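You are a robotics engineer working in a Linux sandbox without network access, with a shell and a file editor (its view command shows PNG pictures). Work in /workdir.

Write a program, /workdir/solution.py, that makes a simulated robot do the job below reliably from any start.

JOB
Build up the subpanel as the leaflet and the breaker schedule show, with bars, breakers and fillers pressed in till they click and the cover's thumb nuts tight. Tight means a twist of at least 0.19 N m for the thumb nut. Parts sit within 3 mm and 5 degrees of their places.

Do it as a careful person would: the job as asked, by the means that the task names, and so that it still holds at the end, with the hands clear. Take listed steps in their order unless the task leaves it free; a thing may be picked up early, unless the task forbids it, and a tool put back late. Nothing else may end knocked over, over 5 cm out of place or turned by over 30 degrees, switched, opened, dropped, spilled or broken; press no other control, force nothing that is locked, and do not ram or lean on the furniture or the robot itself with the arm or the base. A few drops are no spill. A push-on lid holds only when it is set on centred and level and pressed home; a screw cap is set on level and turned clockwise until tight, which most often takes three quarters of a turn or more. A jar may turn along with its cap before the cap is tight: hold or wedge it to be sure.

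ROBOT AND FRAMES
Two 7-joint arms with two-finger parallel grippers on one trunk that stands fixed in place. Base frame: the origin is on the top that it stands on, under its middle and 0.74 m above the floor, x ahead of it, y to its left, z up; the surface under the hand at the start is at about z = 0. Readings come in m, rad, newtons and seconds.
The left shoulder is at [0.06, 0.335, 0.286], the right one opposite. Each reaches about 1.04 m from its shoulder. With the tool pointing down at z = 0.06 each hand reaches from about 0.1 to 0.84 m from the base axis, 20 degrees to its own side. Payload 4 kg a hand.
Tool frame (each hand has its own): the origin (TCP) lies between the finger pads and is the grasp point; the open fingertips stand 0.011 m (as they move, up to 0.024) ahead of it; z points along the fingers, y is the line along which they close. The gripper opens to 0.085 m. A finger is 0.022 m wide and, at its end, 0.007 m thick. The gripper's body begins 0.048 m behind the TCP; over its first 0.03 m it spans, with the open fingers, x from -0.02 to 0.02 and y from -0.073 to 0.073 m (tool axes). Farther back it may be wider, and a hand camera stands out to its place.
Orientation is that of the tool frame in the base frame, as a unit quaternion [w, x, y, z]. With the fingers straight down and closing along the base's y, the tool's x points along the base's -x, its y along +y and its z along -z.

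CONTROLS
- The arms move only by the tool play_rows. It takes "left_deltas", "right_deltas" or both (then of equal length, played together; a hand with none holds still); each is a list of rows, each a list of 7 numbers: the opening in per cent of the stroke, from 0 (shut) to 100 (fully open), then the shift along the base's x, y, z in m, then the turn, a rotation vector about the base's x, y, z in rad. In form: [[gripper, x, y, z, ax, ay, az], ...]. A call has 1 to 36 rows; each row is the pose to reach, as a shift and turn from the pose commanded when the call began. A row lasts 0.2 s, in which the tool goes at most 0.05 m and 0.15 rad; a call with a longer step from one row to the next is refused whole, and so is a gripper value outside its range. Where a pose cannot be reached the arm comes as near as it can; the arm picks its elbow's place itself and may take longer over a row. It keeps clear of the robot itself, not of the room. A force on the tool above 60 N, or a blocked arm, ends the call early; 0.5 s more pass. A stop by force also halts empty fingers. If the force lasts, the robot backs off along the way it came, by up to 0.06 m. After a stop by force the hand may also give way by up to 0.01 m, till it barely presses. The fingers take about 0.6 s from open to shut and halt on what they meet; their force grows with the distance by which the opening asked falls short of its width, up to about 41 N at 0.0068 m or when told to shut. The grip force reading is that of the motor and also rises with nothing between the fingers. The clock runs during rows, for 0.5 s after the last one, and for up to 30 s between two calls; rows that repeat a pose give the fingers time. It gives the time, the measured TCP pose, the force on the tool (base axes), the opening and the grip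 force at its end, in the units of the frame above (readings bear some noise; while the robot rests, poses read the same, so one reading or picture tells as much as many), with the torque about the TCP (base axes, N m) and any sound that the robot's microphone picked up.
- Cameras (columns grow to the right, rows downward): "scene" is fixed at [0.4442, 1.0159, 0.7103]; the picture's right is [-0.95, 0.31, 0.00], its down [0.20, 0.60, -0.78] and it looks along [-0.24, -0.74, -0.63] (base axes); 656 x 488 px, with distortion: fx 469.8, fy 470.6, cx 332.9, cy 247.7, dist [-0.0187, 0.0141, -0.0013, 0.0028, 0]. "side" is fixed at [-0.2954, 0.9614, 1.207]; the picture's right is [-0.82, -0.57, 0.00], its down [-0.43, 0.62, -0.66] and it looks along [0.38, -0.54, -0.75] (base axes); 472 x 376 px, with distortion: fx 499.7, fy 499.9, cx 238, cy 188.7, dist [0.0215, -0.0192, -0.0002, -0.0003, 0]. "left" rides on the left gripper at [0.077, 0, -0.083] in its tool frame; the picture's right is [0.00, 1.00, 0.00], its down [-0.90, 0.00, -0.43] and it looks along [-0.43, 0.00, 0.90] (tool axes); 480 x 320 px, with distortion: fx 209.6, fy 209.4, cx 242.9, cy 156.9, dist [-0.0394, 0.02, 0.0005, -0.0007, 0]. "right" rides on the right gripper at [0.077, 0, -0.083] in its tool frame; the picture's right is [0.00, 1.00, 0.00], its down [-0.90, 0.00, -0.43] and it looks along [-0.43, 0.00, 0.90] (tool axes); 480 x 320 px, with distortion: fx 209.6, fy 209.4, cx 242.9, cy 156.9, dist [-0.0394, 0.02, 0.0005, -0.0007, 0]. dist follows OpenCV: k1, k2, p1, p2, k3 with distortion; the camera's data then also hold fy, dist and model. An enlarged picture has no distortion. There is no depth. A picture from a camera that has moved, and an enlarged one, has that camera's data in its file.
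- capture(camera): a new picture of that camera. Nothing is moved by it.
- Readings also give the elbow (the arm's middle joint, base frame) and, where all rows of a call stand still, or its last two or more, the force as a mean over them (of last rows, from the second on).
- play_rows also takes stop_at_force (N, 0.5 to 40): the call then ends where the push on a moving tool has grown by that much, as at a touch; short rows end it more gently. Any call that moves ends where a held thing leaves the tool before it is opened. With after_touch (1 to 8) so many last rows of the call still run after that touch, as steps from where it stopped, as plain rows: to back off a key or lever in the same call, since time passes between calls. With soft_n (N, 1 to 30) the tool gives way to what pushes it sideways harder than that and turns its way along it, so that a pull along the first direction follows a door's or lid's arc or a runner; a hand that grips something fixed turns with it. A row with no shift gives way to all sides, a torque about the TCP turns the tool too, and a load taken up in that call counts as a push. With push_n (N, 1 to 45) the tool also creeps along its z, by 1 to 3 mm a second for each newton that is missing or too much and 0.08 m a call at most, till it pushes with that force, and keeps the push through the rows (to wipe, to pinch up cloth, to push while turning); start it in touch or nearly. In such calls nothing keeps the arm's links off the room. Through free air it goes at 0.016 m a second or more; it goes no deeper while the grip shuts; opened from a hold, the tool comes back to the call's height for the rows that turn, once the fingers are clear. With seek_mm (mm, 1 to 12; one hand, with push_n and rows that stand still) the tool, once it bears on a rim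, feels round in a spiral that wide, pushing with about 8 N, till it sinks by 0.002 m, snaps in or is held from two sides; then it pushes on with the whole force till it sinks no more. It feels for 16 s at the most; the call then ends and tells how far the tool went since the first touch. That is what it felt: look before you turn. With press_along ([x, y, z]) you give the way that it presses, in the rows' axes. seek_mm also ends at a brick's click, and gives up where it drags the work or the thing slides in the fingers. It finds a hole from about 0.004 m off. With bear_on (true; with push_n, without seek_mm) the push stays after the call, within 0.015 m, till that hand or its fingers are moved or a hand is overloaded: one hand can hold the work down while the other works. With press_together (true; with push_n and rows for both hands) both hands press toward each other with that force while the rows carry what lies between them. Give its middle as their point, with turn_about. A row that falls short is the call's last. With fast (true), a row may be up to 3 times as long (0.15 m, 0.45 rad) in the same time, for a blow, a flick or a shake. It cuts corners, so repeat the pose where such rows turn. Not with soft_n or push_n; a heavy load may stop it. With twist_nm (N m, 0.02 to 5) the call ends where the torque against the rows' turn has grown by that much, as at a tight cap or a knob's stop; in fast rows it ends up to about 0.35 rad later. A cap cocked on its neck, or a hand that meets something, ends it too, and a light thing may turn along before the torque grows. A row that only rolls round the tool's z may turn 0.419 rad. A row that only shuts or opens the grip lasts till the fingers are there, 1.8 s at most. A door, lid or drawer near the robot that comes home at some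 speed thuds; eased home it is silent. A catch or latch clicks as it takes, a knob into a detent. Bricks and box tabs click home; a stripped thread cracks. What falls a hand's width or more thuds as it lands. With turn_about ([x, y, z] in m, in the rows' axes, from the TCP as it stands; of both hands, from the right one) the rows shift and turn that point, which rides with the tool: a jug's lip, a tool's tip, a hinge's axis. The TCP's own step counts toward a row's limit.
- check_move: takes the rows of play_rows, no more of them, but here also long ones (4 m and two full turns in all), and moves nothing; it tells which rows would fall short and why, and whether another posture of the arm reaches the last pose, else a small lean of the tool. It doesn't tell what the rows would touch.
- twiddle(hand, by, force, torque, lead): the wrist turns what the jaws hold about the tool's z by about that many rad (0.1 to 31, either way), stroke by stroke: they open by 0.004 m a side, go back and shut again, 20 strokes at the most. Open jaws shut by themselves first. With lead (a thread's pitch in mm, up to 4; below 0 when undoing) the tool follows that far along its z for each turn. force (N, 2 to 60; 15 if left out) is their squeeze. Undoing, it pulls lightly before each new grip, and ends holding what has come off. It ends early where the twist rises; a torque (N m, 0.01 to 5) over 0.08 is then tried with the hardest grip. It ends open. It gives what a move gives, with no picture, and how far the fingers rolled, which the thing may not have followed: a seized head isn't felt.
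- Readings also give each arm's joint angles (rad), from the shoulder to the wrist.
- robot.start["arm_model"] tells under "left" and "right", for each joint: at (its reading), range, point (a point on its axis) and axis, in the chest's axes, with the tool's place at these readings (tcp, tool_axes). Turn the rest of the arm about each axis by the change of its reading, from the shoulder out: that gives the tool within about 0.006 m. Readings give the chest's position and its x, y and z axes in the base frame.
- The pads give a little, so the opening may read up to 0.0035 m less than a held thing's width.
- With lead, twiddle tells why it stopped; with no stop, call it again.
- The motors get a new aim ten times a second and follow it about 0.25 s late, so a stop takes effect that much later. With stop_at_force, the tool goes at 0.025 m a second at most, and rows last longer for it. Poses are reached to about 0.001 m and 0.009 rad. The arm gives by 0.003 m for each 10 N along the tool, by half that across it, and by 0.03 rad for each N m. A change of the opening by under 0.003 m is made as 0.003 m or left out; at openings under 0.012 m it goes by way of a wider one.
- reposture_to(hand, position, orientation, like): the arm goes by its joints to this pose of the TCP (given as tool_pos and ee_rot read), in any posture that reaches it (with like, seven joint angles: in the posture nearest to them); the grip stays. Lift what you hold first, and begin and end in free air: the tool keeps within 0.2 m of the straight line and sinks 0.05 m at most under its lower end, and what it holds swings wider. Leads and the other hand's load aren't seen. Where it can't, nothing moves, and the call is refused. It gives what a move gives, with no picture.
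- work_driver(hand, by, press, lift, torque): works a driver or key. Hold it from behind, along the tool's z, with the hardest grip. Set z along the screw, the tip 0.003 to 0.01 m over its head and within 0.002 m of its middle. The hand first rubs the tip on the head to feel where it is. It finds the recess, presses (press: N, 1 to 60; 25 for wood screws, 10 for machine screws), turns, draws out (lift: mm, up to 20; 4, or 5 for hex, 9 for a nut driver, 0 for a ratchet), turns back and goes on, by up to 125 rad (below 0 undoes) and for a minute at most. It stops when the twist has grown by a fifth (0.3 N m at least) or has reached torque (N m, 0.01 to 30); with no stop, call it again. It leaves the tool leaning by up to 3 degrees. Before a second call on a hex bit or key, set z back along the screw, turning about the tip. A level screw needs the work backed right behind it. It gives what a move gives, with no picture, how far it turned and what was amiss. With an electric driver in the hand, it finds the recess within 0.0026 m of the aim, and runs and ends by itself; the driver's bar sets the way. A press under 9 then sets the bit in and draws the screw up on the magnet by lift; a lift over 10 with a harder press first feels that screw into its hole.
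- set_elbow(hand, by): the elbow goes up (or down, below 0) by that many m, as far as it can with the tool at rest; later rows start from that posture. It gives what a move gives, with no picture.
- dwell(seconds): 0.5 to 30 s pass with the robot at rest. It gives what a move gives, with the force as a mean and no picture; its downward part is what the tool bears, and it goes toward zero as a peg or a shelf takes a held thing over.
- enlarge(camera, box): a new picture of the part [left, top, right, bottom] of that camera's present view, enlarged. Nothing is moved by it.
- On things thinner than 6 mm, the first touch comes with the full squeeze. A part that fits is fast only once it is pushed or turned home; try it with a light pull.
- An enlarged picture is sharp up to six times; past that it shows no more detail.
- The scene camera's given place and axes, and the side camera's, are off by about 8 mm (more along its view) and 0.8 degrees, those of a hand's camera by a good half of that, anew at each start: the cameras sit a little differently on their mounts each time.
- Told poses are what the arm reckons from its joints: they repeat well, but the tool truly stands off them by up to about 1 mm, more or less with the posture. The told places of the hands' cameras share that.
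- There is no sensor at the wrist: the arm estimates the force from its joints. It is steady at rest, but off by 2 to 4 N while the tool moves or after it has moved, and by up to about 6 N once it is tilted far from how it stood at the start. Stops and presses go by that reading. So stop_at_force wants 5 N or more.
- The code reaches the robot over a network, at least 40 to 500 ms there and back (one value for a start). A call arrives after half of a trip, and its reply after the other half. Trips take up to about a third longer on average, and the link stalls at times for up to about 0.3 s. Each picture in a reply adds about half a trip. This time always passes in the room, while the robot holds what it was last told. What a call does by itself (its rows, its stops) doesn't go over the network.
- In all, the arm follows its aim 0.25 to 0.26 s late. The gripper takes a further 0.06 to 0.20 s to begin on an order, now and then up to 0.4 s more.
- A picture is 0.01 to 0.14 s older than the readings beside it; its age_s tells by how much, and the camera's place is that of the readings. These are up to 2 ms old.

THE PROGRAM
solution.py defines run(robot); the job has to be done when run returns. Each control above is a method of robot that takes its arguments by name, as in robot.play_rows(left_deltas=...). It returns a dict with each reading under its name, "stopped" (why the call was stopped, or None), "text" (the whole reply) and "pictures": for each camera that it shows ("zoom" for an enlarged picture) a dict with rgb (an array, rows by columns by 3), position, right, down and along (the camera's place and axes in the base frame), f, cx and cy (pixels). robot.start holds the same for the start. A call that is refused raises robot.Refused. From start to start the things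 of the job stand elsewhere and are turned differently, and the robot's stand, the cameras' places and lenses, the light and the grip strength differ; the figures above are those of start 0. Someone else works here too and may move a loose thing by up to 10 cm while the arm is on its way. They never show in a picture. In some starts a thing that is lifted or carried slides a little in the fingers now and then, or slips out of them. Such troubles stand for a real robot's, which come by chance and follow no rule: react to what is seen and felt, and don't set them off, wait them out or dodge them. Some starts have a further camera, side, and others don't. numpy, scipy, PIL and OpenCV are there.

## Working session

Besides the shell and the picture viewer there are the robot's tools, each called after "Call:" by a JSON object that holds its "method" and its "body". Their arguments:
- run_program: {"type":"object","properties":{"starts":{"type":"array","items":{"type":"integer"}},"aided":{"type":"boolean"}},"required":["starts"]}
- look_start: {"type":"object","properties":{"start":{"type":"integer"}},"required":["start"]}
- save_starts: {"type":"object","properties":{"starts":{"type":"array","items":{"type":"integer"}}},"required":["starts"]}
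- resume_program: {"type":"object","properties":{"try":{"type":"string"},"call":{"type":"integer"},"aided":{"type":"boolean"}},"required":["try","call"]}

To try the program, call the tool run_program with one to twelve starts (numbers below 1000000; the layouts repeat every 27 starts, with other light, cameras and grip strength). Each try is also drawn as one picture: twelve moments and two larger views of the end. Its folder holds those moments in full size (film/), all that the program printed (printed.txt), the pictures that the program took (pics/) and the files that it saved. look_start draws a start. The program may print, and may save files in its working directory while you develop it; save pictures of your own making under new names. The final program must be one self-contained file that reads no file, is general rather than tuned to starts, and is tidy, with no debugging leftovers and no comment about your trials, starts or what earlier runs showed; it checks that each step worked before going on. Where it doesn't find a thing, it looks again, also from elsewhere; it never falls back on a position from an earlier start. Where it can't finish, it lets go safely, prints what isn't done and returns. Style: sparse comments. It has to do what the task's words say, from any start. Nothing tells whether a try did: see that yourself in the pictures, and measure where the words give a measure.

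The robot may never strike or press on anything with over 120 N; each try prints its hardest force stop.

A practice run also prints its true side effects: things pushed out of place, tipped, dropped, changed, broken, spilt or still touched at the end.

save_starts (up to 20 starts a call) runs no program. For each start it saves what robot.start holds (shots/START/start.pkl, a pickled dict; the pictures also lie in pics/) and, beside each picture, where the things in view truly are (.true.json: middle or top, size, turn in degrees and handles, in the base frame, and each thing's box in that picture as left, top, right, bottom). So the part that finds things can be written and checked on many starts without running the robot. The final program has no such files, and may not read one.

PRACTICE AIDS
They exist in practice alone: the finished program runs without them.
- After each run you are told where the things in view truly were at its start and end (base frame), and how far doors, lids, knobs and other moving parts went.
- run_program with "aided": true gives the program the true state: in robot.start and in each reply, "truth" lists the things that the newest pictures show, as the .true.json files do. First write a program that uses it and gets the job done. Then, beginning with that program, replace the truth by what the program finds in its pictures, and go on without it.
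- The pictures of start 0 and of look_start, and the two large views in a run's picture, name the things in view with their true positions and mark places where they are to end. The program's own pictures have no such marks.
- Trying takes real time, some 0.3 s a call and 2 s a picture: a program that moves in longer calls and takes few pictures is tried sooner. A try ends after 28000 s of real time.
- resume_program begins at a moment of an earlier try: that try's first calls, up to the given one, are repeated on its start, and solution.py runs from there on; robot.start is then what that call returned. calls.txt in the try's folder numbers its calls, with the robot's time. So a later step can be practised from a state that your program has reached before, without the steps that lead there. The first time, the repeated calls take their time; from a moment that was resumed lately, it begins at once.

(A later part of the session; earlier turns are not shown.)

```bash
cd /workdir && cat parts/20_arm.py parts/25_calib.py parts/30_table.py
```

```text
# ---------------------------------------------------------------- arms

STROKE = 0.085
CAMERA_MOUNT = pose(frame(np.array([-0.9027, 0, -0.4303]), np.array([-0.4303, 0, 0.9027])),
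                    (0.0769, 0, -0.0828))
WIDE = (90, 0, 390, 200)
AIM = CAMERA_MOUNT[:3, :3] @ unit(np.array([0, -0.27, 1]))
JOINT_LOW = np.array([-2.1, -0.9, -1, 0.4, -2.0, 0.05, -2.9])
JOINT_HIGH = np.array([2.1, 1.6, 1, 2.53, 2.0, 1.98, 2.9])


def tool_axes(yaw, tilt=0.0, toward=0.0):
    """Fingers down with the camera on the side yaw, then leant by tilt with the wrist toward that heading."""
    return turn(tilt * heading(toward + np.pi / 2)) @ frame(heading(yaw - np.pi / 2), -Z)


def viewpoint(target, R, distance):
    return pose(R, target - R @ (CAMERA_MOUNT[:3, 3] + distance * AIM))


class Arm:
    """One arm with its gripper and camera. It is planned for with the elbow straight up."""

    def __init__(self, robot, name, readings):
        self.robot, self.name, self.readings = robot, name, readings
        model = robot.start['arm_model'][name]
        chest = pose(np.array(robot.start['chest axes']).T, robot.start['chest position'])
        joints = apply(chest, np.array(model['point']))
        tcp = apply(chest, np.array(model['tcp']))
        self.shoulder = np.r_[joints[0, :2], joints[1, 2]]
        self.lengths = np.linalg.norm(np.diff([joints[1], joints[3], joints[5], tcp], axis=0), axis=1)
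        self.side = np.sign(self.shoulder[1])
        sense = np.sign(model['axis'][0][2])
        self.senses = np.array([sense, 1, -sense, 1, -sense, 1, -sense])
        lens = robot.start['pictures'][name]
        self.focal, self.middle = lens['f'], np.array([lens['cx'], lens['cy']])
        self.camera_error, self.wood, self.box = np.eye(4), None, None
        self.grip, self.parked, self.load = STROKE, False, None

    def read(self, name):
        return np.array(self.readings[f'{self.name}_{name}'], float)

    @property
    def tool(self):
        w, x, y, z = self.read('ee_rot')
        return pose(Rotation.from_quat([x, y, z, w]).as_matrix(), self.read('tool_pos'))

    @property
    def opening(self):
        return float(self.read('grip_width'))

    @property
    def joints(self):
        return self.read('joint angles') * self.senses

    def bend(self, p, z):
        """The first six joints for a TCP at p pointing along z, and the tool's axes with the wrist untwisted."""
        upper, fore, hand = self.lengths
        dx, dy, dz = p - hand * z - self.shoulder
        cosine = (dx * dx + dy * dy + dz * dz - upper ** 2 - fore ** 2) / (2 * upper * fore)
        elbow = np.arccos(min(1, max(-1, cosine)))
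        swing = np.arctan2(dy, dx)
        lift = (np.arctan2(np.hypot(dx, dy), dz)
                - np.arctan2(fore * np.sin(elbow), upper + fore * np.cos(elbow)))
        forearm = turn(swing * Z) @ turn((lift + elbow) * Y)
        u = z @ forearm
        roll, pitch = np.arctan2(u[1], u[0]), np.arccos(min(1, max(-1, u[2])))
        link = forearm @ turn(roll * Z) @ turn(pitch * Y) @ turn((np.pi - roll) * Z)
        return np.array([swing, lift, 0, elbow, roll, pitch]), link

    def posture(self, T):
        angles, link = self.bend(T[:3, 3], T[:3, 2])
        x = T[:3, 0] @ link
        return np.r_[angles, wrap(np.arctan2(x[1], x[0]) - angles[4])]

    def slack(self, T):
        """The least distance of a joint from its working range's end; below 0 is out of reach."""
        angles = self.posture(T)
        return min((angles - JOINT_LOW).min(), ((JOINT_HIGH - angles) * (1, 1, 1, 3, 1, 1, 1)).min())

    def skeleton(self, T=None):
        """Foot, shoulder, elbow, wrist and the gripper's root, as planned for T or as they stand."""
        if T is None:
            T, elbow = self.tool, self.read('elbow')
        else:
            swing, lift = self.posture(T)[:2]
            elbow = self.shoulder + self.lengths[0] * (np.sin(lift) * heading(swing) + np.cos(lift) * Z)
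        return np.array([self.shoulder * (1, 1, 0), self.shoulder, elbow,
                         T[:3, 3] - self.lengths[2] * T[:3, 2], T[:3, 3] - 0.06 * T[:3, 2]])

    def arc(self, stops):
        """Poses through the stops that swing about the shoulder and keep the last joint in range."""
        wrists = np.array([T[:3, 3] - self.lengths[2] * T[:3, 2] - self.shoulder for T in stops])
        swings, radii = np.arctan2(wrists[:, 1], wrists[:, 0]), np.hypot(wrists[:, 0], wrists[:, 1])
        nodes = np.c_[swings, radii, [T[2, 3] for T in stops], [T[:3, 2] for T in stops]]
        ahead = max(wrists[:, 0].max(), 0.3)
        first, last = (self.posture(T)[[4, 6]].sum() for T in (stops[0], stops[-1]))
        twist = self.joints[[4, 6]].sum()
        first = twist + wrap(first - twist)
        lengths = np.linalg.norm(np.diff(nodes, axis=0) * (0.5, 1, 1, 0.4, 0.4, 0.4), axis=1) + 1e-4
        marks = np.r_[0, np.cumsum(lengths)] / lengths.sum()
        path = []
        for t in np.linspace(0, 1, int(max(lengths.sum() / 0.025, abs(last - first) / 0.2)) + 2)[1:]:
            swing, radius, height, *z = (np.interp(t, marks, column) for column in nodes.T)
            z = unit(np.array(z))
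            p = self.shoulder + min(radius, ahead / max(np.cos(swing), 0.01)) * heading(swing) + self.lengths[2] * z
            p[2] = height
            path.append(pose(self.bend(p, z)[1] @ turn((first + t * (last - first)) * Z), p))
        return path

    def call(self, control, **options):
        reply = getattr(self.robot, control)(**options)
        self.readings.update((key, value) for key, value in reply.items() if key.startswith(('left_', 'right_')))
        return reply

    def rows(self, poses):
        tool, last, rows = self.tool, np.zeros(3), []
        for T in poses:
            step = step_between(tool, T)
            if np.linalg.norm(step[3:] - last) > np.pi:
                step[3:] -= 2 * np.pi * unit(step[3:])
            last = step[3:]
            rows.append([100 * self.grip / STROKE, *map(float, step)])
        return rows

    def spaced(self, path, pace):
        """The way from the present pose through path, cut into steps that fit a row."""
        limits = np.array([pace, min(0.14, pace * 4)])
        nodes = [self.tool] + list(path)
        steps = [step_between(A, B) for A, B in zip(nodes, nodes[1:])]
        costs = [max(1e-6, (np.linalg.norm(step.reshape(2, 3), axis=1) / limits).max()) for step in steps]
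        marks = np.r_[0, np.cumsum(costs)]
        poses = []
        for mark in np.linspace(0, marks[-1], int(marks[-1]) + 2)[1:]:
            k = min(np.searchsorted(marks, mark) - 1, len(steps) - 1)
            poses.append(nudged(nodes[k], steps[k] * (mark - marks[k]) / costs[k], nodes[k][:3, 3]))
        return poses

    def can_follow(self, path):
        poses = self.spaced(path, 0.045)
        poses = poses[::-1][::len(poses) // 36 + 1][::-1]
        try:
            reply = self.robot.check_move(**{f'{self.name}_deltas': self.rows(poses)})
        except self.robot.Refused:
            return False
        return 'fall short' not in reply['text']

    def follow(self, path, pace=0.04, rest=0, **options):
        """Plays the path, and gives the last reply; a stop ends it early."""
        self.parked = False
        poses = self.spaced(path, pace)
        poses += poses[-1:] * rest
        for first in range(0, len(poses), 36):
            reply = self.call('play_rows', **{f'{self.name}_deltas': self.rows(poses[first:first + 36])}, **options)
            if reply['stopped']:
                break
        return reply

    def set_grip(self, opening):
        self.grip = min(STROKE, max(0.0, opening))
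        return self.call('play_rows', **{f'{self.name}_deltas': [[100 * self.grip / STROKE] + [0.0] * 6] * 2})

    def is_at(self, T, within=0.004):
        step = step_between(self.tool, T)
        return np.linalg.norm(step[:3]) < within and np.linalg.norm(step[3:]) < 8 * within

    def is_twisted(self):
        return np.abs(wrap(self.joints - self.posture(self.tool)))[:4].max() > 0.7 or self.joints[5] < -0.2

    def reposture(self, T):
        x, y, z, w = Rotation.from_matrix(T[:3, :3]).as_quat()
        try:
            self.call('reposture_to', hand=self.name, position=T[:3, 3].tolist(), orientation=[w, x, y, z],
                      like=(self.posture(T) * self.senses).tolist())
        except self.robot.Refused:
            pass

    def picture(self, box=WIDE):
        zoom = self.robot.enlarge(camera=self.name, box=[int(round(v)) for v in box])['pictures']['zoom']
        return View(zoom, self)

    def close_up(self, shape, T, margin):
        local = apply(inverse(self.tool @ CAMERA_MOUNT @ self.camera_error) @ T, shape.corners)
        uv = self.middle + self.focal * local[:, :2] / np.maximum(local[:, 2:], 0.02)
        uv = np.clip(uv, 0, (480, 320))
        size = np.ptp(uv, axis=0) + 2 * margin * self.focal / max(0.05, local[:, 2].mean())
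        half = np.clip(max(size[0], 1.5 * size[1]), 96, 480) * np.array([1 / 2, 1 / 3])
        middle = np.clip((uv.min(0) + uv.max(0)) / 2, half, (480, 320) - half)
        return self.picture(np.r_[middle - half, middle + half])


def is_aloft(T):
    """Whether the open hand is clear of all that can stand on the table, unseen."""
    points = apply(T, hand_shape(85).corners)
    x, y, z = points.T
    by_robot = np.hypot(x[:, None] - (0, 0.06, 0.06), y[:, None] - (0, 0.335, -0.335)).min()
    return z.min() > 0.14 and (x < np.where(z > 0.3, 0.58, 0.52)).all() and by_robot > 0.11


def calibration_poses(arm, box):
    target = apply(box, BOX.centre)
    leans = [(0, 0)] + list(itertools.product(np.array([18, 32, 46]) * DEG, np.arange(0, 360, 30) * DEG))
    options = [viewpoint(target, tool_axes(yaw * DEG, *lean), distance)
               for lean in leans for yaw in range(0, 360, 30) for distance in (0.31, 0.4)]
    options = [T for T in options if arm.slack(T) > 0.2 and is_aloft(T)]
    chosen = options[:1]
    while options and len(chosen) < 6:
        chosen.append(max(options, key=lambda T: min(
            3 * np.linalg.norm(T[:3, 2] - C[:3, 2]) + np.linalg.norm(T[:3, 0] - C[:3, 0]) for C in chosen)))
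    return sorted(chosen, key=lambda T: arm.posture(T)[6])


def calibrate(arm, views, box):
    """Sets the error of the arm's camera mount from views of the box, and gives the box's pose."""
    spread = (0.01, 0.01, 0.01, 0.02, 0.02, 0.02)
    for reach in (0.022, 0.006):
        sightings = []
        for view in views:
            found = search_fit(BOX, box, view, spread, reach)
            if found.support > 0.5:
                noise = np.linalg.inv(found.information) + np.diag(np.repeat([0.4 * MM, 0.07 * DEG], 3) ** 2)
                sightings.append((view.told, inverse(view.camera) @ found.pose,
                                  np.linalg.cholesky(np.linalg.inv(noise)).T))

        def unpack(x, box=box):
            return pose(turn(x[3:6]), x[:3]), nudged(box, x[6:], box[:3, 3])

        def misfit(x):
            error, place = unpack(x)
            terms = [weight @ step_between(place, told @ error @ seen) for told, seen, weight in sightings]
            return np.concatenate(terms + [x[:6] / np.repeat([0.01, 0.02], 3), x[6:] / spread,
                                           place[:2, 2] / 0.002])

        arm.camera_error, box = unpack(least_squares(misfit, np.zeros(12), x_scale=0.001, loss='soft_l1').x)
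    return box
# ---------------------------------------------------------------- the table

class Table:
    """What stands on the table: the box with what is built into it, loose parts and other things."""

    def __init__(self, arms):
        self.box, self.built, self.parts, self.field = None, BOX, [], None
        self.clutter = np.zeros(TABLE.shape, np.float32)
        self.posts = [(arm.shoulder, 0.056, 0.36) for arm in arms] + [((0, 0), 0.056, 2)]

    def things(self, without=None):
        return [(self.built, self.box)] * (self.box is not None) + [(part.shape, part.pose) for part in self.parts if part is not without]

    def map_clutter(self, views):
        """Heights for whatever is neither wood nor a known thing; cards at the back rise toward the wall."""
        bare, odd = np.zeros((2, 2, *TABLE.shape), bool)
        seen = np.zeros(TABLE.shape, bool)
        for view in views:
            mask = (view.foreground > 0.5).astype(np.float32)
            known = view.silhouette(self.things(), 5)
            mask[known & (mask > 0)] = 0.5
            for level, height in enumerate((0.01, 0.025)):
                values = view.on_plane(mask, TABLE, height, np.nan)
                bare[level] |= values < 0.25
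                odd[level] |= values > 0.75
                seen |= np.isfinite(values)
        clutter = ((odd & ~bare).any(0) | ~seen).astype(np.uint8)
        own = TABLE.paint(np.zeros_like(clutter), [apply(T, shape.corners) for shape, T in self.things()], 1)
        clutter &= 1 - cv2.dilate(own, disc(5))
        clutter = cv2.morphologyEx(cv2.morphologyEx(clutter, cv2.MORPH_OPEN, disc(1)), cv2.MORPH_CLOSE, disc(9))
        clutter = cv2.morphologyEx(clutter, cv2.MORPH_OPEN, disc(4))
        x = TABLE.low[0] + CELL * np.arange(TABLE.shape[0])[:, None]
        front = np.maximum.accumulate(np.where(clutter, -1, x), 0)
        heights = np.where(front > 0.45, np.clip(1.9 * (x - front), 0.01, 0.28), 0.04) * clutter
        wall = np.maximum(maximum_filter1d(front[-1], 250), 0.66)
        self.clutter = np.where(x > wall, 2, heights).astype(np.float32)

    def heights(self, without=None, box=True):
        heights = self.clutter.copy()
        solids = [apply(T, solid) for shape, T in self.things(without)[not box:] for solid in shape.solids]
        for place, radius, height in self.posts:
            solids.append(drum(radius, 0, height, *place[:2], sides=16))
        lifted = np.zeros_like(heights)
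        for solid in sorted(solids, key=lambda solid: solid[:, 2].max()):
            TABLE.paint(lifted, [solid], solid[:, 2].max() + 3 * MM)
        return cv2.dilate(np.maximum(heights, lifted), disc(2))

    def admits(self, shape, T):
        """Whether the shape at T keeps clear of the box and of what is in it."""
        local = inverse(self.box) @ T
        points = apply(local, shape.points)
        near = apply(inverse(local), self.built.points[self.built.points[:, 2] > 0.03])
        near = near[np.abs(near[:, :2]).max(1) < 0.06]
        return not (self.built.contains(points[points[:, 2] < 0.09]).any() or shape.contains(near).any())

    def spots(self, heights, radius):
        """Places among the job's things with that much bare wood around them, and how much they have."""
        room = CELL * cv2.distanceTransform((heights == 0).astype(np.uint8), cv2.DIST_L2, 5)
        field = cv2.dilate(TABLE.paint(np.zeros(TABLE.shape, np.uint8), [self.field], 1), disc(10))
        cells = 12 * np.argwhere(((room > radius) & (field > 0))[::12, ::12])
        return np.array([np.r_[TABLE.point(*cell)[:2], room[tuple(cell)]] for cell in cells]).reshape(-1, 3)


def clearance(heights, shape, T):
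    points = apply(T, shape.points)
    return (points[:, 2] - heights[TABLE.cells(points)]).min()
```

```bash
cd /workdir && cat parts/40_plan.py parts/45_steps.py parts/50_hands.py
```

```text
# ---------------------------------------------------------------- planning

Grasp = namedtuple('Grasp', 'tool width opening')
Move = namedtuple('Move', 'arm grasp goal')
SLACK = 0.1

# Closing axis, width and middle (mm) of the ways to hold a part for moving it.
PINCHES = {'single': [(Y, 76, (0, 0, 28)), (X, 24.8, (0, 0, 30)), (Z, 45, (0, 31, 22.5)), (Z, 45, (0, -31, 22.5))],
           'double': [(Y, 76, (0, 0, 28)), (X, 50.2, (0, 0, 30)), (Z, 45, (0, 31, 22.5)), (Z, 45, (0, -31, 22.5))],
           'bar': [(Z, 24, (0, y, 12)) for y in (0, -24, 24)] + [(X, 14, (0, 0, 9))],
           'entry': [(Y, 13.2, (0, 0, 19)), (X, 38, (0, 0, 19))],
           'filler': [(Y, 29.2, (0, 0, 19)), (X, 7.8, (0, 0, 19)), (Y, 47.4, (0, 0, 7))],
           'nut': [(heading(a * DEG), 25.4, (0, 0, 9)) for a in range(0, 180, 30)],
           'cover': []}

# Closing axes, width, fingertip places (mm) and leans (degrees) of the ways to hold a part for seating it.
SEAT_HOLDS = {'single': ([Y], 40, [(0, 0, 45.5)], (0, 12, 24, 36)),
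              'double': ([Y], 40, [(0, 0, 45.5)], (0, 12, 24, 36)),
              'bar': ([X], 8, [(0, 24, 16.4), (0, -24, 16.4)], (0, 10)),
              'entry': ([Y], 13.2, [(0, 0, 14)], (0,)),
              'filler': ([Y], 29.2, [(0, 0, 8.8)], (0, 12, 24, 36)),
              'cover': ([X], 24, [(0, 0, 7)], (0, 12, 24)),
              'nut': ([heading(a * DEG) for a in range(0, 180, 30)], 25.4, [(0, 0, 5)], (0,))}


def grasp_at(closing, approach, tip, width):
    opening = min(STROKE, width + 0.016)
    return Grasp(pose(frame(closing, approach), tip - tip_reach(width) * approach), width, opening)


def seat_grasps(kind):
    """Holds from above with which a part goes into its place; they lean only where an arm needs it."""
    closings, width, tips, leans = SEAT_HOLDS[kind]
    for closing, tip, lean, s in itertools.product(closings, tips, {*leans, *(-lean for lean in leans)}, (1, -1)):
        lean *= DEG
        yield grasp_at(s * closing, turn(lean * closing) @ -Z, (tip + 11 * abs(np.sin(lean)) * Z) * MM, width * MM)


def loose_grasps(kind, T):
    """Holds of a part as it lies, with the fingers leaning about their closing axis."""
    up = T[2, :3]
    for closing, width, middle in PINCHES[kind]:
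        if abs(closing @ up) < 0.2:
            for lean, s in itertools.product(np.array([0, 20, -20, 35, -35, 45, -45, 55, -55]) * DEG, (1, -1)):
                approach = turn(lean * closing) @ unit(closing * (closing @ up) - up)
                tip = np.array(middle) * MM + 0.006 * approach
                tip += up * max(0, 0.003 + 0.011 * abs(np.sin(lean)) - apply(T, tip)[2])
                yield grasp_at(s * closing, approach, tip, width * MM)


def is_upright(T):
    return T[2, 2] > 0.97


def turned_seats(kind, seat):
    """The poses in which a part is at its place."""
    angles = {'cover': [0], 'nut': range(0, 360, 30)}.get(kind, [0, 180])
    return [seat @ pose(turn(angle * DEG * Z)) for angle in angles]


class Planner:
    """Finds the next move that brings a part toward its seat."""

    def __init__(self, table, arms, part, seat, barred):
        self.table, self.arms, self.kind, self.barred = table, arms, part.kind, barred
        self.heights = table.heights(part)
        around = table.heights(part, box=False)
        self.seatings = []
        for arm, grasp in itertools.product(arms, seat_grasps(self.kind)):
            options = [(self.ease(arm, goal @ grasp.tool, grasp, around), goal) for goal in turned_seats(self.kind, seat)]
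            for ease, goal in sorted(options, key=lambda entry: -entry[0]):
                if ease > 0 and table.admits(hand_shape(round(grasp.width / MM) + 3), goal @ grasp.tool):
                    self.seatings.append((min(ease, 0.5) * grasp.tool[2, 2] ** 4, Move(arm, grasp, goal)))
                    break
        best = max((ease for ease, _ in self.seatings), default=0)
        self.seatings = [entry for entry in self.seatings if entry[0] > 0.7 * best]

    def ease(self, arm, tool, grasp, heights=None):
        """Above 0 where the arm can come down to the tool pose with the fingers open; the more the better."""
        slack = arm.slack(tool)
        if slack > SLACK:
            slack = min(slack, arm.slack(shifted(tool, 0.1 * Z)) + 0.05)
        if slack <= SLACK or tool[2, 2] > -0.55:
            return 0
        if any(arm is other and np.abs(step_between(tool, T) * (5, 5, 5, 1, 1, 1)).max() < 0.15
               for other, T in self.barred):
            return 0
        heights = self.heights if heights is None else heights
        if clearance(heights, hand_shape(round(grasp.opening / MM)), tool) < MM:
            return 0
        roomy = clearance(heights, hand_shape(round(grasp.opening / MM) + 8), tool) > 0
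        return min(slack, 0.45) + 0.2 * roomy

    def direct(self, T):
        """The best way from T straight into the seat, with its ease."""
        options = [(self.ease(move.arm, T @ move.grasp.tool, move.grasp), ease, move)
                   for ease, move in self.seatings] if is_upright(T) else []
        best = max((entry for entry in options if entry[0] > 0), key=lambda entry: entry[0] + 4 * entry[1], default=None)
        return best and best[::2]

    def holds(self, T):
        options = [(self.ease(arm, T @ grasp.tool, grasp), arm, grasp)
                   for arm, grasp in itertools.product(self.arms, loose_grasps(self.kind, T))]
        return sorted((entry for entry in options if entry[0] > 0), key=lambda entry: -entry[0])

    def landings(self, arm, grasp, up, near):
        """Poses on the table with up upward at which the arm can let go of the part, the handiest first."""
        if -grasp.tool[:3, 2] @ up < 0.55:
            return
        shape = SHAPES[self.kind]
        flat = apply(resting(self.kind, up), shape.corners)
        spots = self.table.spots(self.heights, np.hypot(flat[:, 0], flat[:, 1]).max() + 0.002)
        reach = np.linalg.norm(spots[:, :2] - arm.shoulder[:2], axis=1)
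        costs = (0.3 * np.linalg.norm(spots[:, :2] - near[:2], axis=1) + np.maximum(np.abs(reach - 0.42), 0.1)
                 - 2 * np.minimum(spots[:, 2], 0.07))
        for spot in spots[np.argsort(costs)][:60:2]:
            poses = [resting(self.kind, up, spot, yaw * DEG) for yaw in range(0, 360, 30)]
            for ease, T in sorted(((self.ease(arm, T @ grasp.tool, grasp), T) for T in poses),
                                  key=lambda entry: -entry[0]):
                if ease > 0:
                    yield ease, T

    def set_upright(self, arm, grasp, near):
        """Where to stand the held part so that it can go into its seat from there."""
        options = []
        for ease, T in itertools.islice(self.landings(arm, grasp, Z, near), 40):
            onward = self.direct(T)
            if onward:
                options.append((min(ease, onward[0]), T))
                if options[-1][0] > 0.5:
                    break
        return max(options, key=lambda entry: entry[0], default=None)

    def by_table(self, T, tries=6):
        options = []
        holds = [entry for entry in self.holds(T) if -entry[2].tool[2, 2] > 0.55]
        for ease, arm, grasp in holds[:tries]:
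            landing = self.set_upright(arm, grasp, T[:3, 3])
            if landing:
                options.append((min(ease, landing[0]) + 0.3 * min(-grasp.tool[2, 2], -(T @ grasp.tool)[2, 2]),
                                Move(arm, grasp, landing[1])))
                if options[-1][0] > 0.7:
                    break
        return max(options, key=lambda entry: entry[0], default=None)

    def meeting(self, arm, grasp):
        """Where a bar held on its side is passed to the other hand: (ease, its pose, the other's hold)."""
        other = next(other for other in self.arms if other is not arm)
        end = np.sign(grasp.tool[1, 3])
        theirs = next(hold for hold in seat_grasps('bar') if hold.tool[2, 2] == -1 and hold.tool[1, 3] * end < 0 > hold.tool[1, 0] * end)
        between = unit(-grasp.tool[:3, 2] + Z)
        options = []
        for x, y, yaw in itertools.product((0.24, 0.3, 0.36), np.linspace(-0.15, 0.15, 7), range(0, 360, 15)):
            T = shifted(resting('bar', between, (x, y), yaw * DEG), 0.13 * Z)
            if (T @ grasp.tool)[1, 2] * arm.side < -0.45:
                slack = min(arm.slack(T @ grasp.tool), other.slack(T @ theirs.tool))
                open_box = np.abs(apply(inverse(self.table.box), T[:3, 3])[:2]) < (0.17, 0.15)
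                options.append((min(slack, 0.45) - 0.1 * open_box.all() - 0.1 * abs(y), T, theirs))
        return max(options, key=lambda entry: entry[0])

    def by_hand(self, T):
        options = []
        for ease, arm, grasp in self.holds(T) if self.kind == 'bar' else []:
            level = abs(grasp.tool[0, 2]) > 0.99 and grasp.tool[1, 3] * grasp.tool[1, 0] > 0.01
            if level:
                meeting = self.meeting(arm, grasp)
                if meeting[0] > SLACK:
                    options.append((min(ease, meeting[0] + 0.2), Move(arm, grasp, None)))
        return max(options, key=lambda entry: entry[0], default=None)

    def set_aside(self, arm, grasp, T):
        """Where to lay the held part, as it lay at T, so that it is easier to go on from there."""
        for count, (ease, goal) in enumerate(self.landings(arm, grasp, T[2, :3], self.table.box[:3, 3])):
            if count > 60:
                break
            if ease > 0.3 and (self.by_hand(goal) or self.by_table(goal, 2)):
                return goal

    def next_move(self, T):
        """(what to do, Move) for a part at T, or None."""
        if not self.seatings:
            return None
        for action, way in (('seat', self.direct), ('pass', self.by_hand), ('set down', self.by_table)):
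            option = way(T)
            if option:
                return action, option[1]
        for _, arm, grasp in self.holds(T)[:12]:
            goal = self.set_aside(arm, grasp, T)
            if goal is not None:
                return 'set down', Move(arm, grasp, goal)
def slot(number):
    return (number - 2.5) * PITCH


# The leaflet's steps with the schedule: each part and its place (mm) in the box. The box's x runs
# along the rows from the left, its y toward the notches at the back.
STEPS = [('cable entry', (-NOTCH, 103.45, 27)), ('cable entry', (NOTCH, 103.45, 27)),
         ('neutral bar', (-HOLDER, 0, 3)), ('ground bar', (HOLDER, 0, 3)),
         ('60 A breaker', (slot(0.5), ROW, 15)), ('15 A breaker', (slot(2), ROW, 15)),
         ('20 A breaker', (slot(3), ROW, 15)), ('10 A breaker', (slot(4), ROW, 15)),
         ('20 A breaker', (slot(1), -ROW, 15)), ('30 A breaker', (slot(2.5), -ROW, 15)),
         ('15 A breaker', (slot(4), -ROW, 15)), ('20 A breaker', (slot(5), -ROW, 15)),
         ('cover', (0, 0, RIM)),
         ('filler', (slot(5), ROW, 57.5)), ('filler', (slot(0), -ROW, 57.5)),
         ('thumb nut', (-STUD, 0, 64)), ('thumb nut', (STUD, 0, 64))]
# ---------------------------------------------------------------- moving about and looking

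class Cell:
    """Both arms at the table."""

    def __init__(self, robot):
        readings = dict(robot.start)
        self.arms = [Arm(robot, name, readings) for name in ('left', 'right')]
        self.table = Table(self.arms)
        self.needed = Counter(name for name, _ in STEPS)
        self.barred = []

    def other(self, arm):
        return self.arms[arm is self.arms[0]]

    def move(self, arm, path, pace=0.045, **options):
        reply = arm.follow(path, pace, **options)
        self.check_load(arm)
        return reply

    def check_load(self, arm):
        if arm.load and arm.opening < arm.load.width - 0.0045:
            load, arm.load = arm.load, None
            raise Trouble(f'the {load.part.name} slipped out of the fingers', apply(arm.tool @ load.pose, np.zeros(3)))

    def lowest_gap(self, arm, path, heights):
        hand = hand_shape(round(arm.grip / MM) if arm.load is None else round(arm.load.width / MM))
        bodies = [(hand, np.eye(4))] + ([(arm.load.part.shape, arm.load.pose)] if arm.load else [])
        return min(clearance(heights, shape, T @ place) for T in path for shape, place in bodies)

    def route(self, arm, goal):
        """Up, across above all that stands in the way, and down to goal."""
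        start, heights = arm.tool, cv2.dilate(self.table.heights(), disc(4))
        swing = np.mean([arm.posture(T)[0] for T in (start, goal)])
        for detour, rise in itertools.product((None, 0.4, 0.3), np.arange(0, 0.21, 0.03)):
            level = min(start[2, 3], goal[2, 3]) + rise
            stops = [shifted(T, max(0, level - T[2, 3]) * Z) for T in (start, goal)]
            if detour:
                stops.insert(1, pose(tool_axes(swing + np.pi), arm.shoulder * (1, 1, 0) + detour * heading(swing)
                                     + max(level, 0.2) * Z))
            across = arm.arc(stops)
            if self.lowest_gap(arm, stops[:1] + across, heights) > 0.012:
                return stops[:1] + across + [goal]
        stops = [shifted(T, max(0, 0.25 - T[2, 3]) * Z) for T in (start, goal)]
        return stops[:1] + arm.arc(stops) + [goal]

    def travel(self, arm, goal, alone=True):
        if alone:
            self.park(self.other(arm))
        path = self.route(arm, goal)
        if arm.is_twisted():
            self.move(arm, [shifted(arm.tool, max(0, 0.24 - arm.tool[2, 3]) * Z)])
            arm.reposture(shifted(goal, max(0, 0.24 - goal[2, 3]) * Z))
            path = [goal]
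        self.move(arm, path)
        if arm.is_twisted() or not arm.is_at(goal):
            self.move(arm, [shifted(arm.tool, max(0, 0.24 - arm.tool[2, 3]) * Z)])
            arm.reposture(shifted(goal, max(0, 0.24 - goal[2, 3]) * Z))
            self.move(arm, [goal])
        return arm.is_at(goal)

    def park(self, arm):
        if not arm.parked:
            place = arm.shoulder * (1, 1, 0) + 0.36 * heading(arm.side * 80 * DEG) + 0.3 * Z
            poses = [pose(tool_axes(yaw * DEG), place) for yaw in range(0, 360, 30)]
            roll = np.clip(arm.posture(arm.tool)[6], -1.5, 1.5)
            self.travel(arm, min(poses, key=lambda T: abs(arm.posture(T)[6] - roll)), alone=False)
            arm.parked = True

    def look(self, arm, target, yaw, distance=0.42):
        """A wide view of target with the camera on the side yaw, or None where the arm cannot take one."""
        for tilt in np.arange(0, 45, 8) * DEG:
            poses = [viewpoint(target, tool_axes(yaw, tilt, toward * DEG), distance) for toward in range(0, 360, 30)]
            poses = [T for T in poses if arm.slack(T) > 0.2 and np.hypot(*(T[:3, 3] - arm.shoulder)[:2]) > 0.24]
            for T in sorted(poses, key=lambda T: -arm.slack(T)):
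                if is_aloft(T):
                    return arm.picture() if self.travel(arm, T) else None

    def survey(self, twist=0.0):
        """Views of the whole table, each arm its own side up to the table's end."""
        views = []
        for arm, ys in zip(self.arms, (np.arange(0, 0.7, 0.2), np.arange(-0.2, -1.1, -0.2))):
            arm.grip, own, covered = STROKE, [], []
            for y in ys:
                own.append(self.look(arm, np.array([0.11, y, 0]), twist - arm.side * 90 * DEG))
                covered.append(y)
                if own[-1]:
                    arm.wood = wood_tone(own[-1:]) if arm.wood is None else arm.wood
                    beyond = np.array([(x, y + arm.side * 0.1, 0) for x in np.linspace(0, 0.3, 30)])
                    if sample(own[-1].foreground, own[-1].project(beyond)).mean() > 0.95:
                        break
            own += [self.look(arm, np.array([0.46, y, 0]), twist + arm.side * 90 * DEG) for y in covered[::-1]]
            own = [view for view in own if view]
            arm.wood = wood_tone(own)
            views += own
        return views

    def get_bearings(self):
        for arm in self.arms:
            x, _, z = arm.tool[:3, 3]
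            arm.follow([shifted(arm.tool, (min(0, 0.43 - x), 0, 0.33 - z))])
        views = self.survey()
        found = find_box(views)
        if found is None or found.support < 0.5:
            views += self.survey(45 * DEG)
            found = find_box(views)
        if found is None or found.support < 0.5:
            raise Trouble('the box was not found')
        self.table.box = found.pose
        for arm in self.arms[::-1]:
            shots = [arm.picture() for T in calibration_poses(arm, found.pose) if self.travel(arm, T)]
            arm.box = calibrate(arm, shots, found.pose)
        self.table.box = min(self.arms, key=lambda arm: np.linalg.norm(arm.shoulder - arm.box[:3, 3])).box
        self.table.parts = find_parts(views, USUAL_RESTS, TABLE, self.table.things(), self.needed)
        self.table.field = np.vstack([apply(T, shape.corners) for shape, T in self.table.things()])
        self.table.map_clutter(views)
```

```bash
cd /workdir && cat mk.sh src/dev_head.py src/e5.py src/offline.py src/t4.py src/t5.py; ls runs | tail -20; ls runs/011_start0
```

```text
#!/bin/bash
cd /workdir; for f in parts/*.py; do cat $f; echo; echo; done > solution.py; for f in "$@"; do cat $f >> solution.py; done; python3 -m py_compile solution.py; date


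import pickle, time as _time, os as _os
np.set_printoptions(precision=2, suppress=True, linewidth=200)
class Recorder:
    def __init__(s, robot):
        s._r=robot; s.start=robot.start; s.Refused=robot.Refused; s.log=[]; s.truth=robot.start.get('truth'); s.t_robot=0
        pickle.dump(robot.start,open('start.pkl','wb'))
    def __getattr__(s,name):
        if name.startswith('_'): raise AttributeError(name)
        def f(**k):
            t=_time.time()
            try: r=getattr(s._r,name)(**k)
            except s.Refused as e:
                s.log.append((name,k,str(e))); raise
            s.t_robot+=_time.time()-t
            if r.get('truth'): s.truth=r['truth']
            d=dict(r); d['pictures']={c:{a:b for a,b in p.items() if a!='rgb'} for c,p in r.get('pictures',{}).items()}; d['dt']=_time.time()-t
            s.log.append((name,k,d)); return r
        return f
    def dump(s): pickle.dump(s.log,open('log.pkl','wb'))
VIEWS=[]
_View=View
class View(_View):
    def __init__(s,z,a):
        _View.__init__(s,z,a); s.d=dict(z,hand=a.name,tool=a.tool,opening=a.opening,call=len(a.robot.log)); VIEWS.append(s.d)
def run(robot):
    robot=Recorder(robot); c=Cell(robot); t=_time.time()
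    _s=c.survey
    def sv(*a):
        v=_s(*a); pickle.dump([x.d for x in v],open('views.pkl','wb')); return v
    c.survey=sv
    try: c.get_bearings()
    finally: robot.dump()
    pickle.dump({a.name:(a.camera_error,a.box) for a in c.arms},open('out.pkl','wb'))
    pickle.dump([(p.kind,p.name,p.pose,p.score) for p in c.table.parts],open('parts.pkl','wb'))
    print((c.table.box[:3,3]*1000).round(),dict(c.needed-Counter(p.name for p in c.table.parts)),round(min(p.score for p in c.table.parts),2),sum(l[0]=='reposture_to' for l in robot.log),round(_time.time()-t),round(robot.t_robot))
import pickle,sys,glob,json,time
sys.path.insert(0,'/workdir/tools')
from mont import mont
for f in sorted(glob.glob('/workdir/parts/*.py')): exec(compile(open(f).read(),f,'exec'))
np.set_printoptions(precision=2,suppress=True,linewidth=170)
class Fake:
    class Refused(Exception): pass
    def __init__(s,start): s.start=start
class FakeArm:
    def __init__(s,name): s.name=name; s.camera_error=np.eye(4)
def load_views(d,arms=None,name='views.pkl'):
    arms=arms or {n:FakeArm(n) for n in('left','right')}; V=[]
    for p in pickle.load(open(f'{d}/{name}','rb')):
        a=arms[p['hand']]; a.tool,a.opening=p['tool'],p['opening']; v=View(p,a); v.rgb=p['rgb']; v.d=p; V.append(v)
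    for a in arms.values():
        if not hasattr(a,'wood'): a.wood=wood_tone([v for v in V if v.arm is a][:18])
    return V,arms
def draw(v,items,scale=2,gamma=0.7):
    im=cv2.resize((255*(v.rgb[...,::-1]/255.)**gamma).astype(np.uint8),None,fx=scale,fy=scale,interpolation=cv2.INTER_CUBIC)
    for it in items:
        sh,T=it[:2]; k,o=v.open_edges(sh,T,it[2] if len(it)>2 else ())
        for u in v.project(apply(T,sh.points[k])):
            q=np.round((u+.5)*scale-.5).astype(int); im[q[1]:q[1]+1+(scale>2),q[0]:q[0]+1+(scale>2)]=(255,0,255)
    return im
def yaw_of(T): return np.degrees(np.arctan2(-T[0,1],T[1,1]))
KIND={'cable entry':'entry','subpanel cover':'cover','double breaker':'double','single breaker':'single','neutral bar':'bar','ground bar':'bar','filler plate':'filler','thumb nut':'nut'}
def load_run(d):
    V,arms=load_views(d); out=pickle.load(open(d+'/out.pkl','rb'))
    for n,a in arms.items(): a.camera_error,a.box=out[n]
    return V,arms,pickle.load(open(d+'/start.pkl','rb'))
exec(open('/workdir/src/offline.py').read())
import os
ims=[]
for d in sys.argv[1:]:
    V,fa,st=load_run(d); arms=[Arm(Fake(st),n,st) for n in('left','right')]
    tb=Table(arms); tb.box=fa['right'].box; t=time.time()
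    if os.path.exists(d+'/parts.pkl'): tb.parts=[Part(*a) for a in pickle.load(open(d+'/parts.pkl','rb'))]
    else:
        tb.parts=find_parts(V,USUAL_RESTS,TABLE,tb.things(),Counter(n for n,_ in STEPS)); pickle.dump([(p.kind,p.name,p.pose,p.score) for p in tb.parts],open(d+'/parts.pkl','wb'))
    t=time.time()-t
    tb.field=np.vstack([apply(T,s.corners) for s,T in tb.things()]); tb.map_clutter(V)
    ims.append(cv2.applyColorMap((np.sqrt(tb.heights().clip(0,0.3)/0.3)*255).astype(np.uint8),cv2.COLORMAP_JET)); out=[]; t1=time.time()
    for name,p in STEPS:
        seat=tb.box@pose(p=np.array(p)*MM); c=[q for q in tb.parts if q.name==name]
        if not c: out.append(name[:2]+':MISSING'); continue
        part=c[0]; txt=name[:2]+':'
        for _ in range(4):
            P=Planner(tb,arms,part,seat,[]); m=P.next_move(part.pose)
            if m is None: txt+='FAIL%s'%(part.centre[:2]*100).round(); break
            act,mv=m; txt+=mv.arm.name[0].upper()+{'seat':'s','pass':'p','set down':'d'}[act]
            if act=='seat': break
            if act=='pass':
                e,T,g=P.meeting(mv.arm,mv.grasp); other=[a for a in arms if a is not mv.arm][0]
                if any(m.arm is other and np.allclose(m.grasp.tool,g.tool) for _,m in P.seatings): txt+='s'; break
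                u=P.set_upright(other,g,tb.box[:3,3])
                if u is None: txt+="FAILUP"; break
                part.pose=u[1]; txt+="d"
            else: part.pose=mv.goal
        tb.parts.remove(part); tb.built=tb.built.joined(part.shape,pose(p=np.array(p)*MM)); out.append(txt)
    print(d[-7:],round(t),round(time.time()-t1),*out)
mont(ims[:6],2,'v/a.png',0.8)
exec(open('/workdir/src/offline.py').read())
def world(d):
    V,fa,st=load_run(d); arms=[Arm(Fake(st),n,st) for n in('left','right')]
    tb=Table(arms); tb.box=fa['right'].box
    tb.parts=[Part(*a) for a in pickle.load(open(d+'/parts.pkl','rb'))]
    tb.field=np.vstack([apply(T,s.corners) for s,T in tb.things()]); tb.map_clutter(V); return tb,arms,V
def hm(tb): return cv2.applyColorMap((np.sqrt(tb.heights().clip(0,0.3)/0.3)*255).astype(np.uint8),cv2.COLORMAP_JET)
003_start0
004_start0
005_start0
006_start0
007_start0
008_start3
009_start0
009_start24
009_start5
010_start0
010_start1
010_start2
010_start3
010_start4
010_start5
011_start0
011_start3
calls.txt
film
film.png
log.pkl
out.pkl
parts.pkl
pics
printed.txt
solution.py
start.pkl
views.pkl
```

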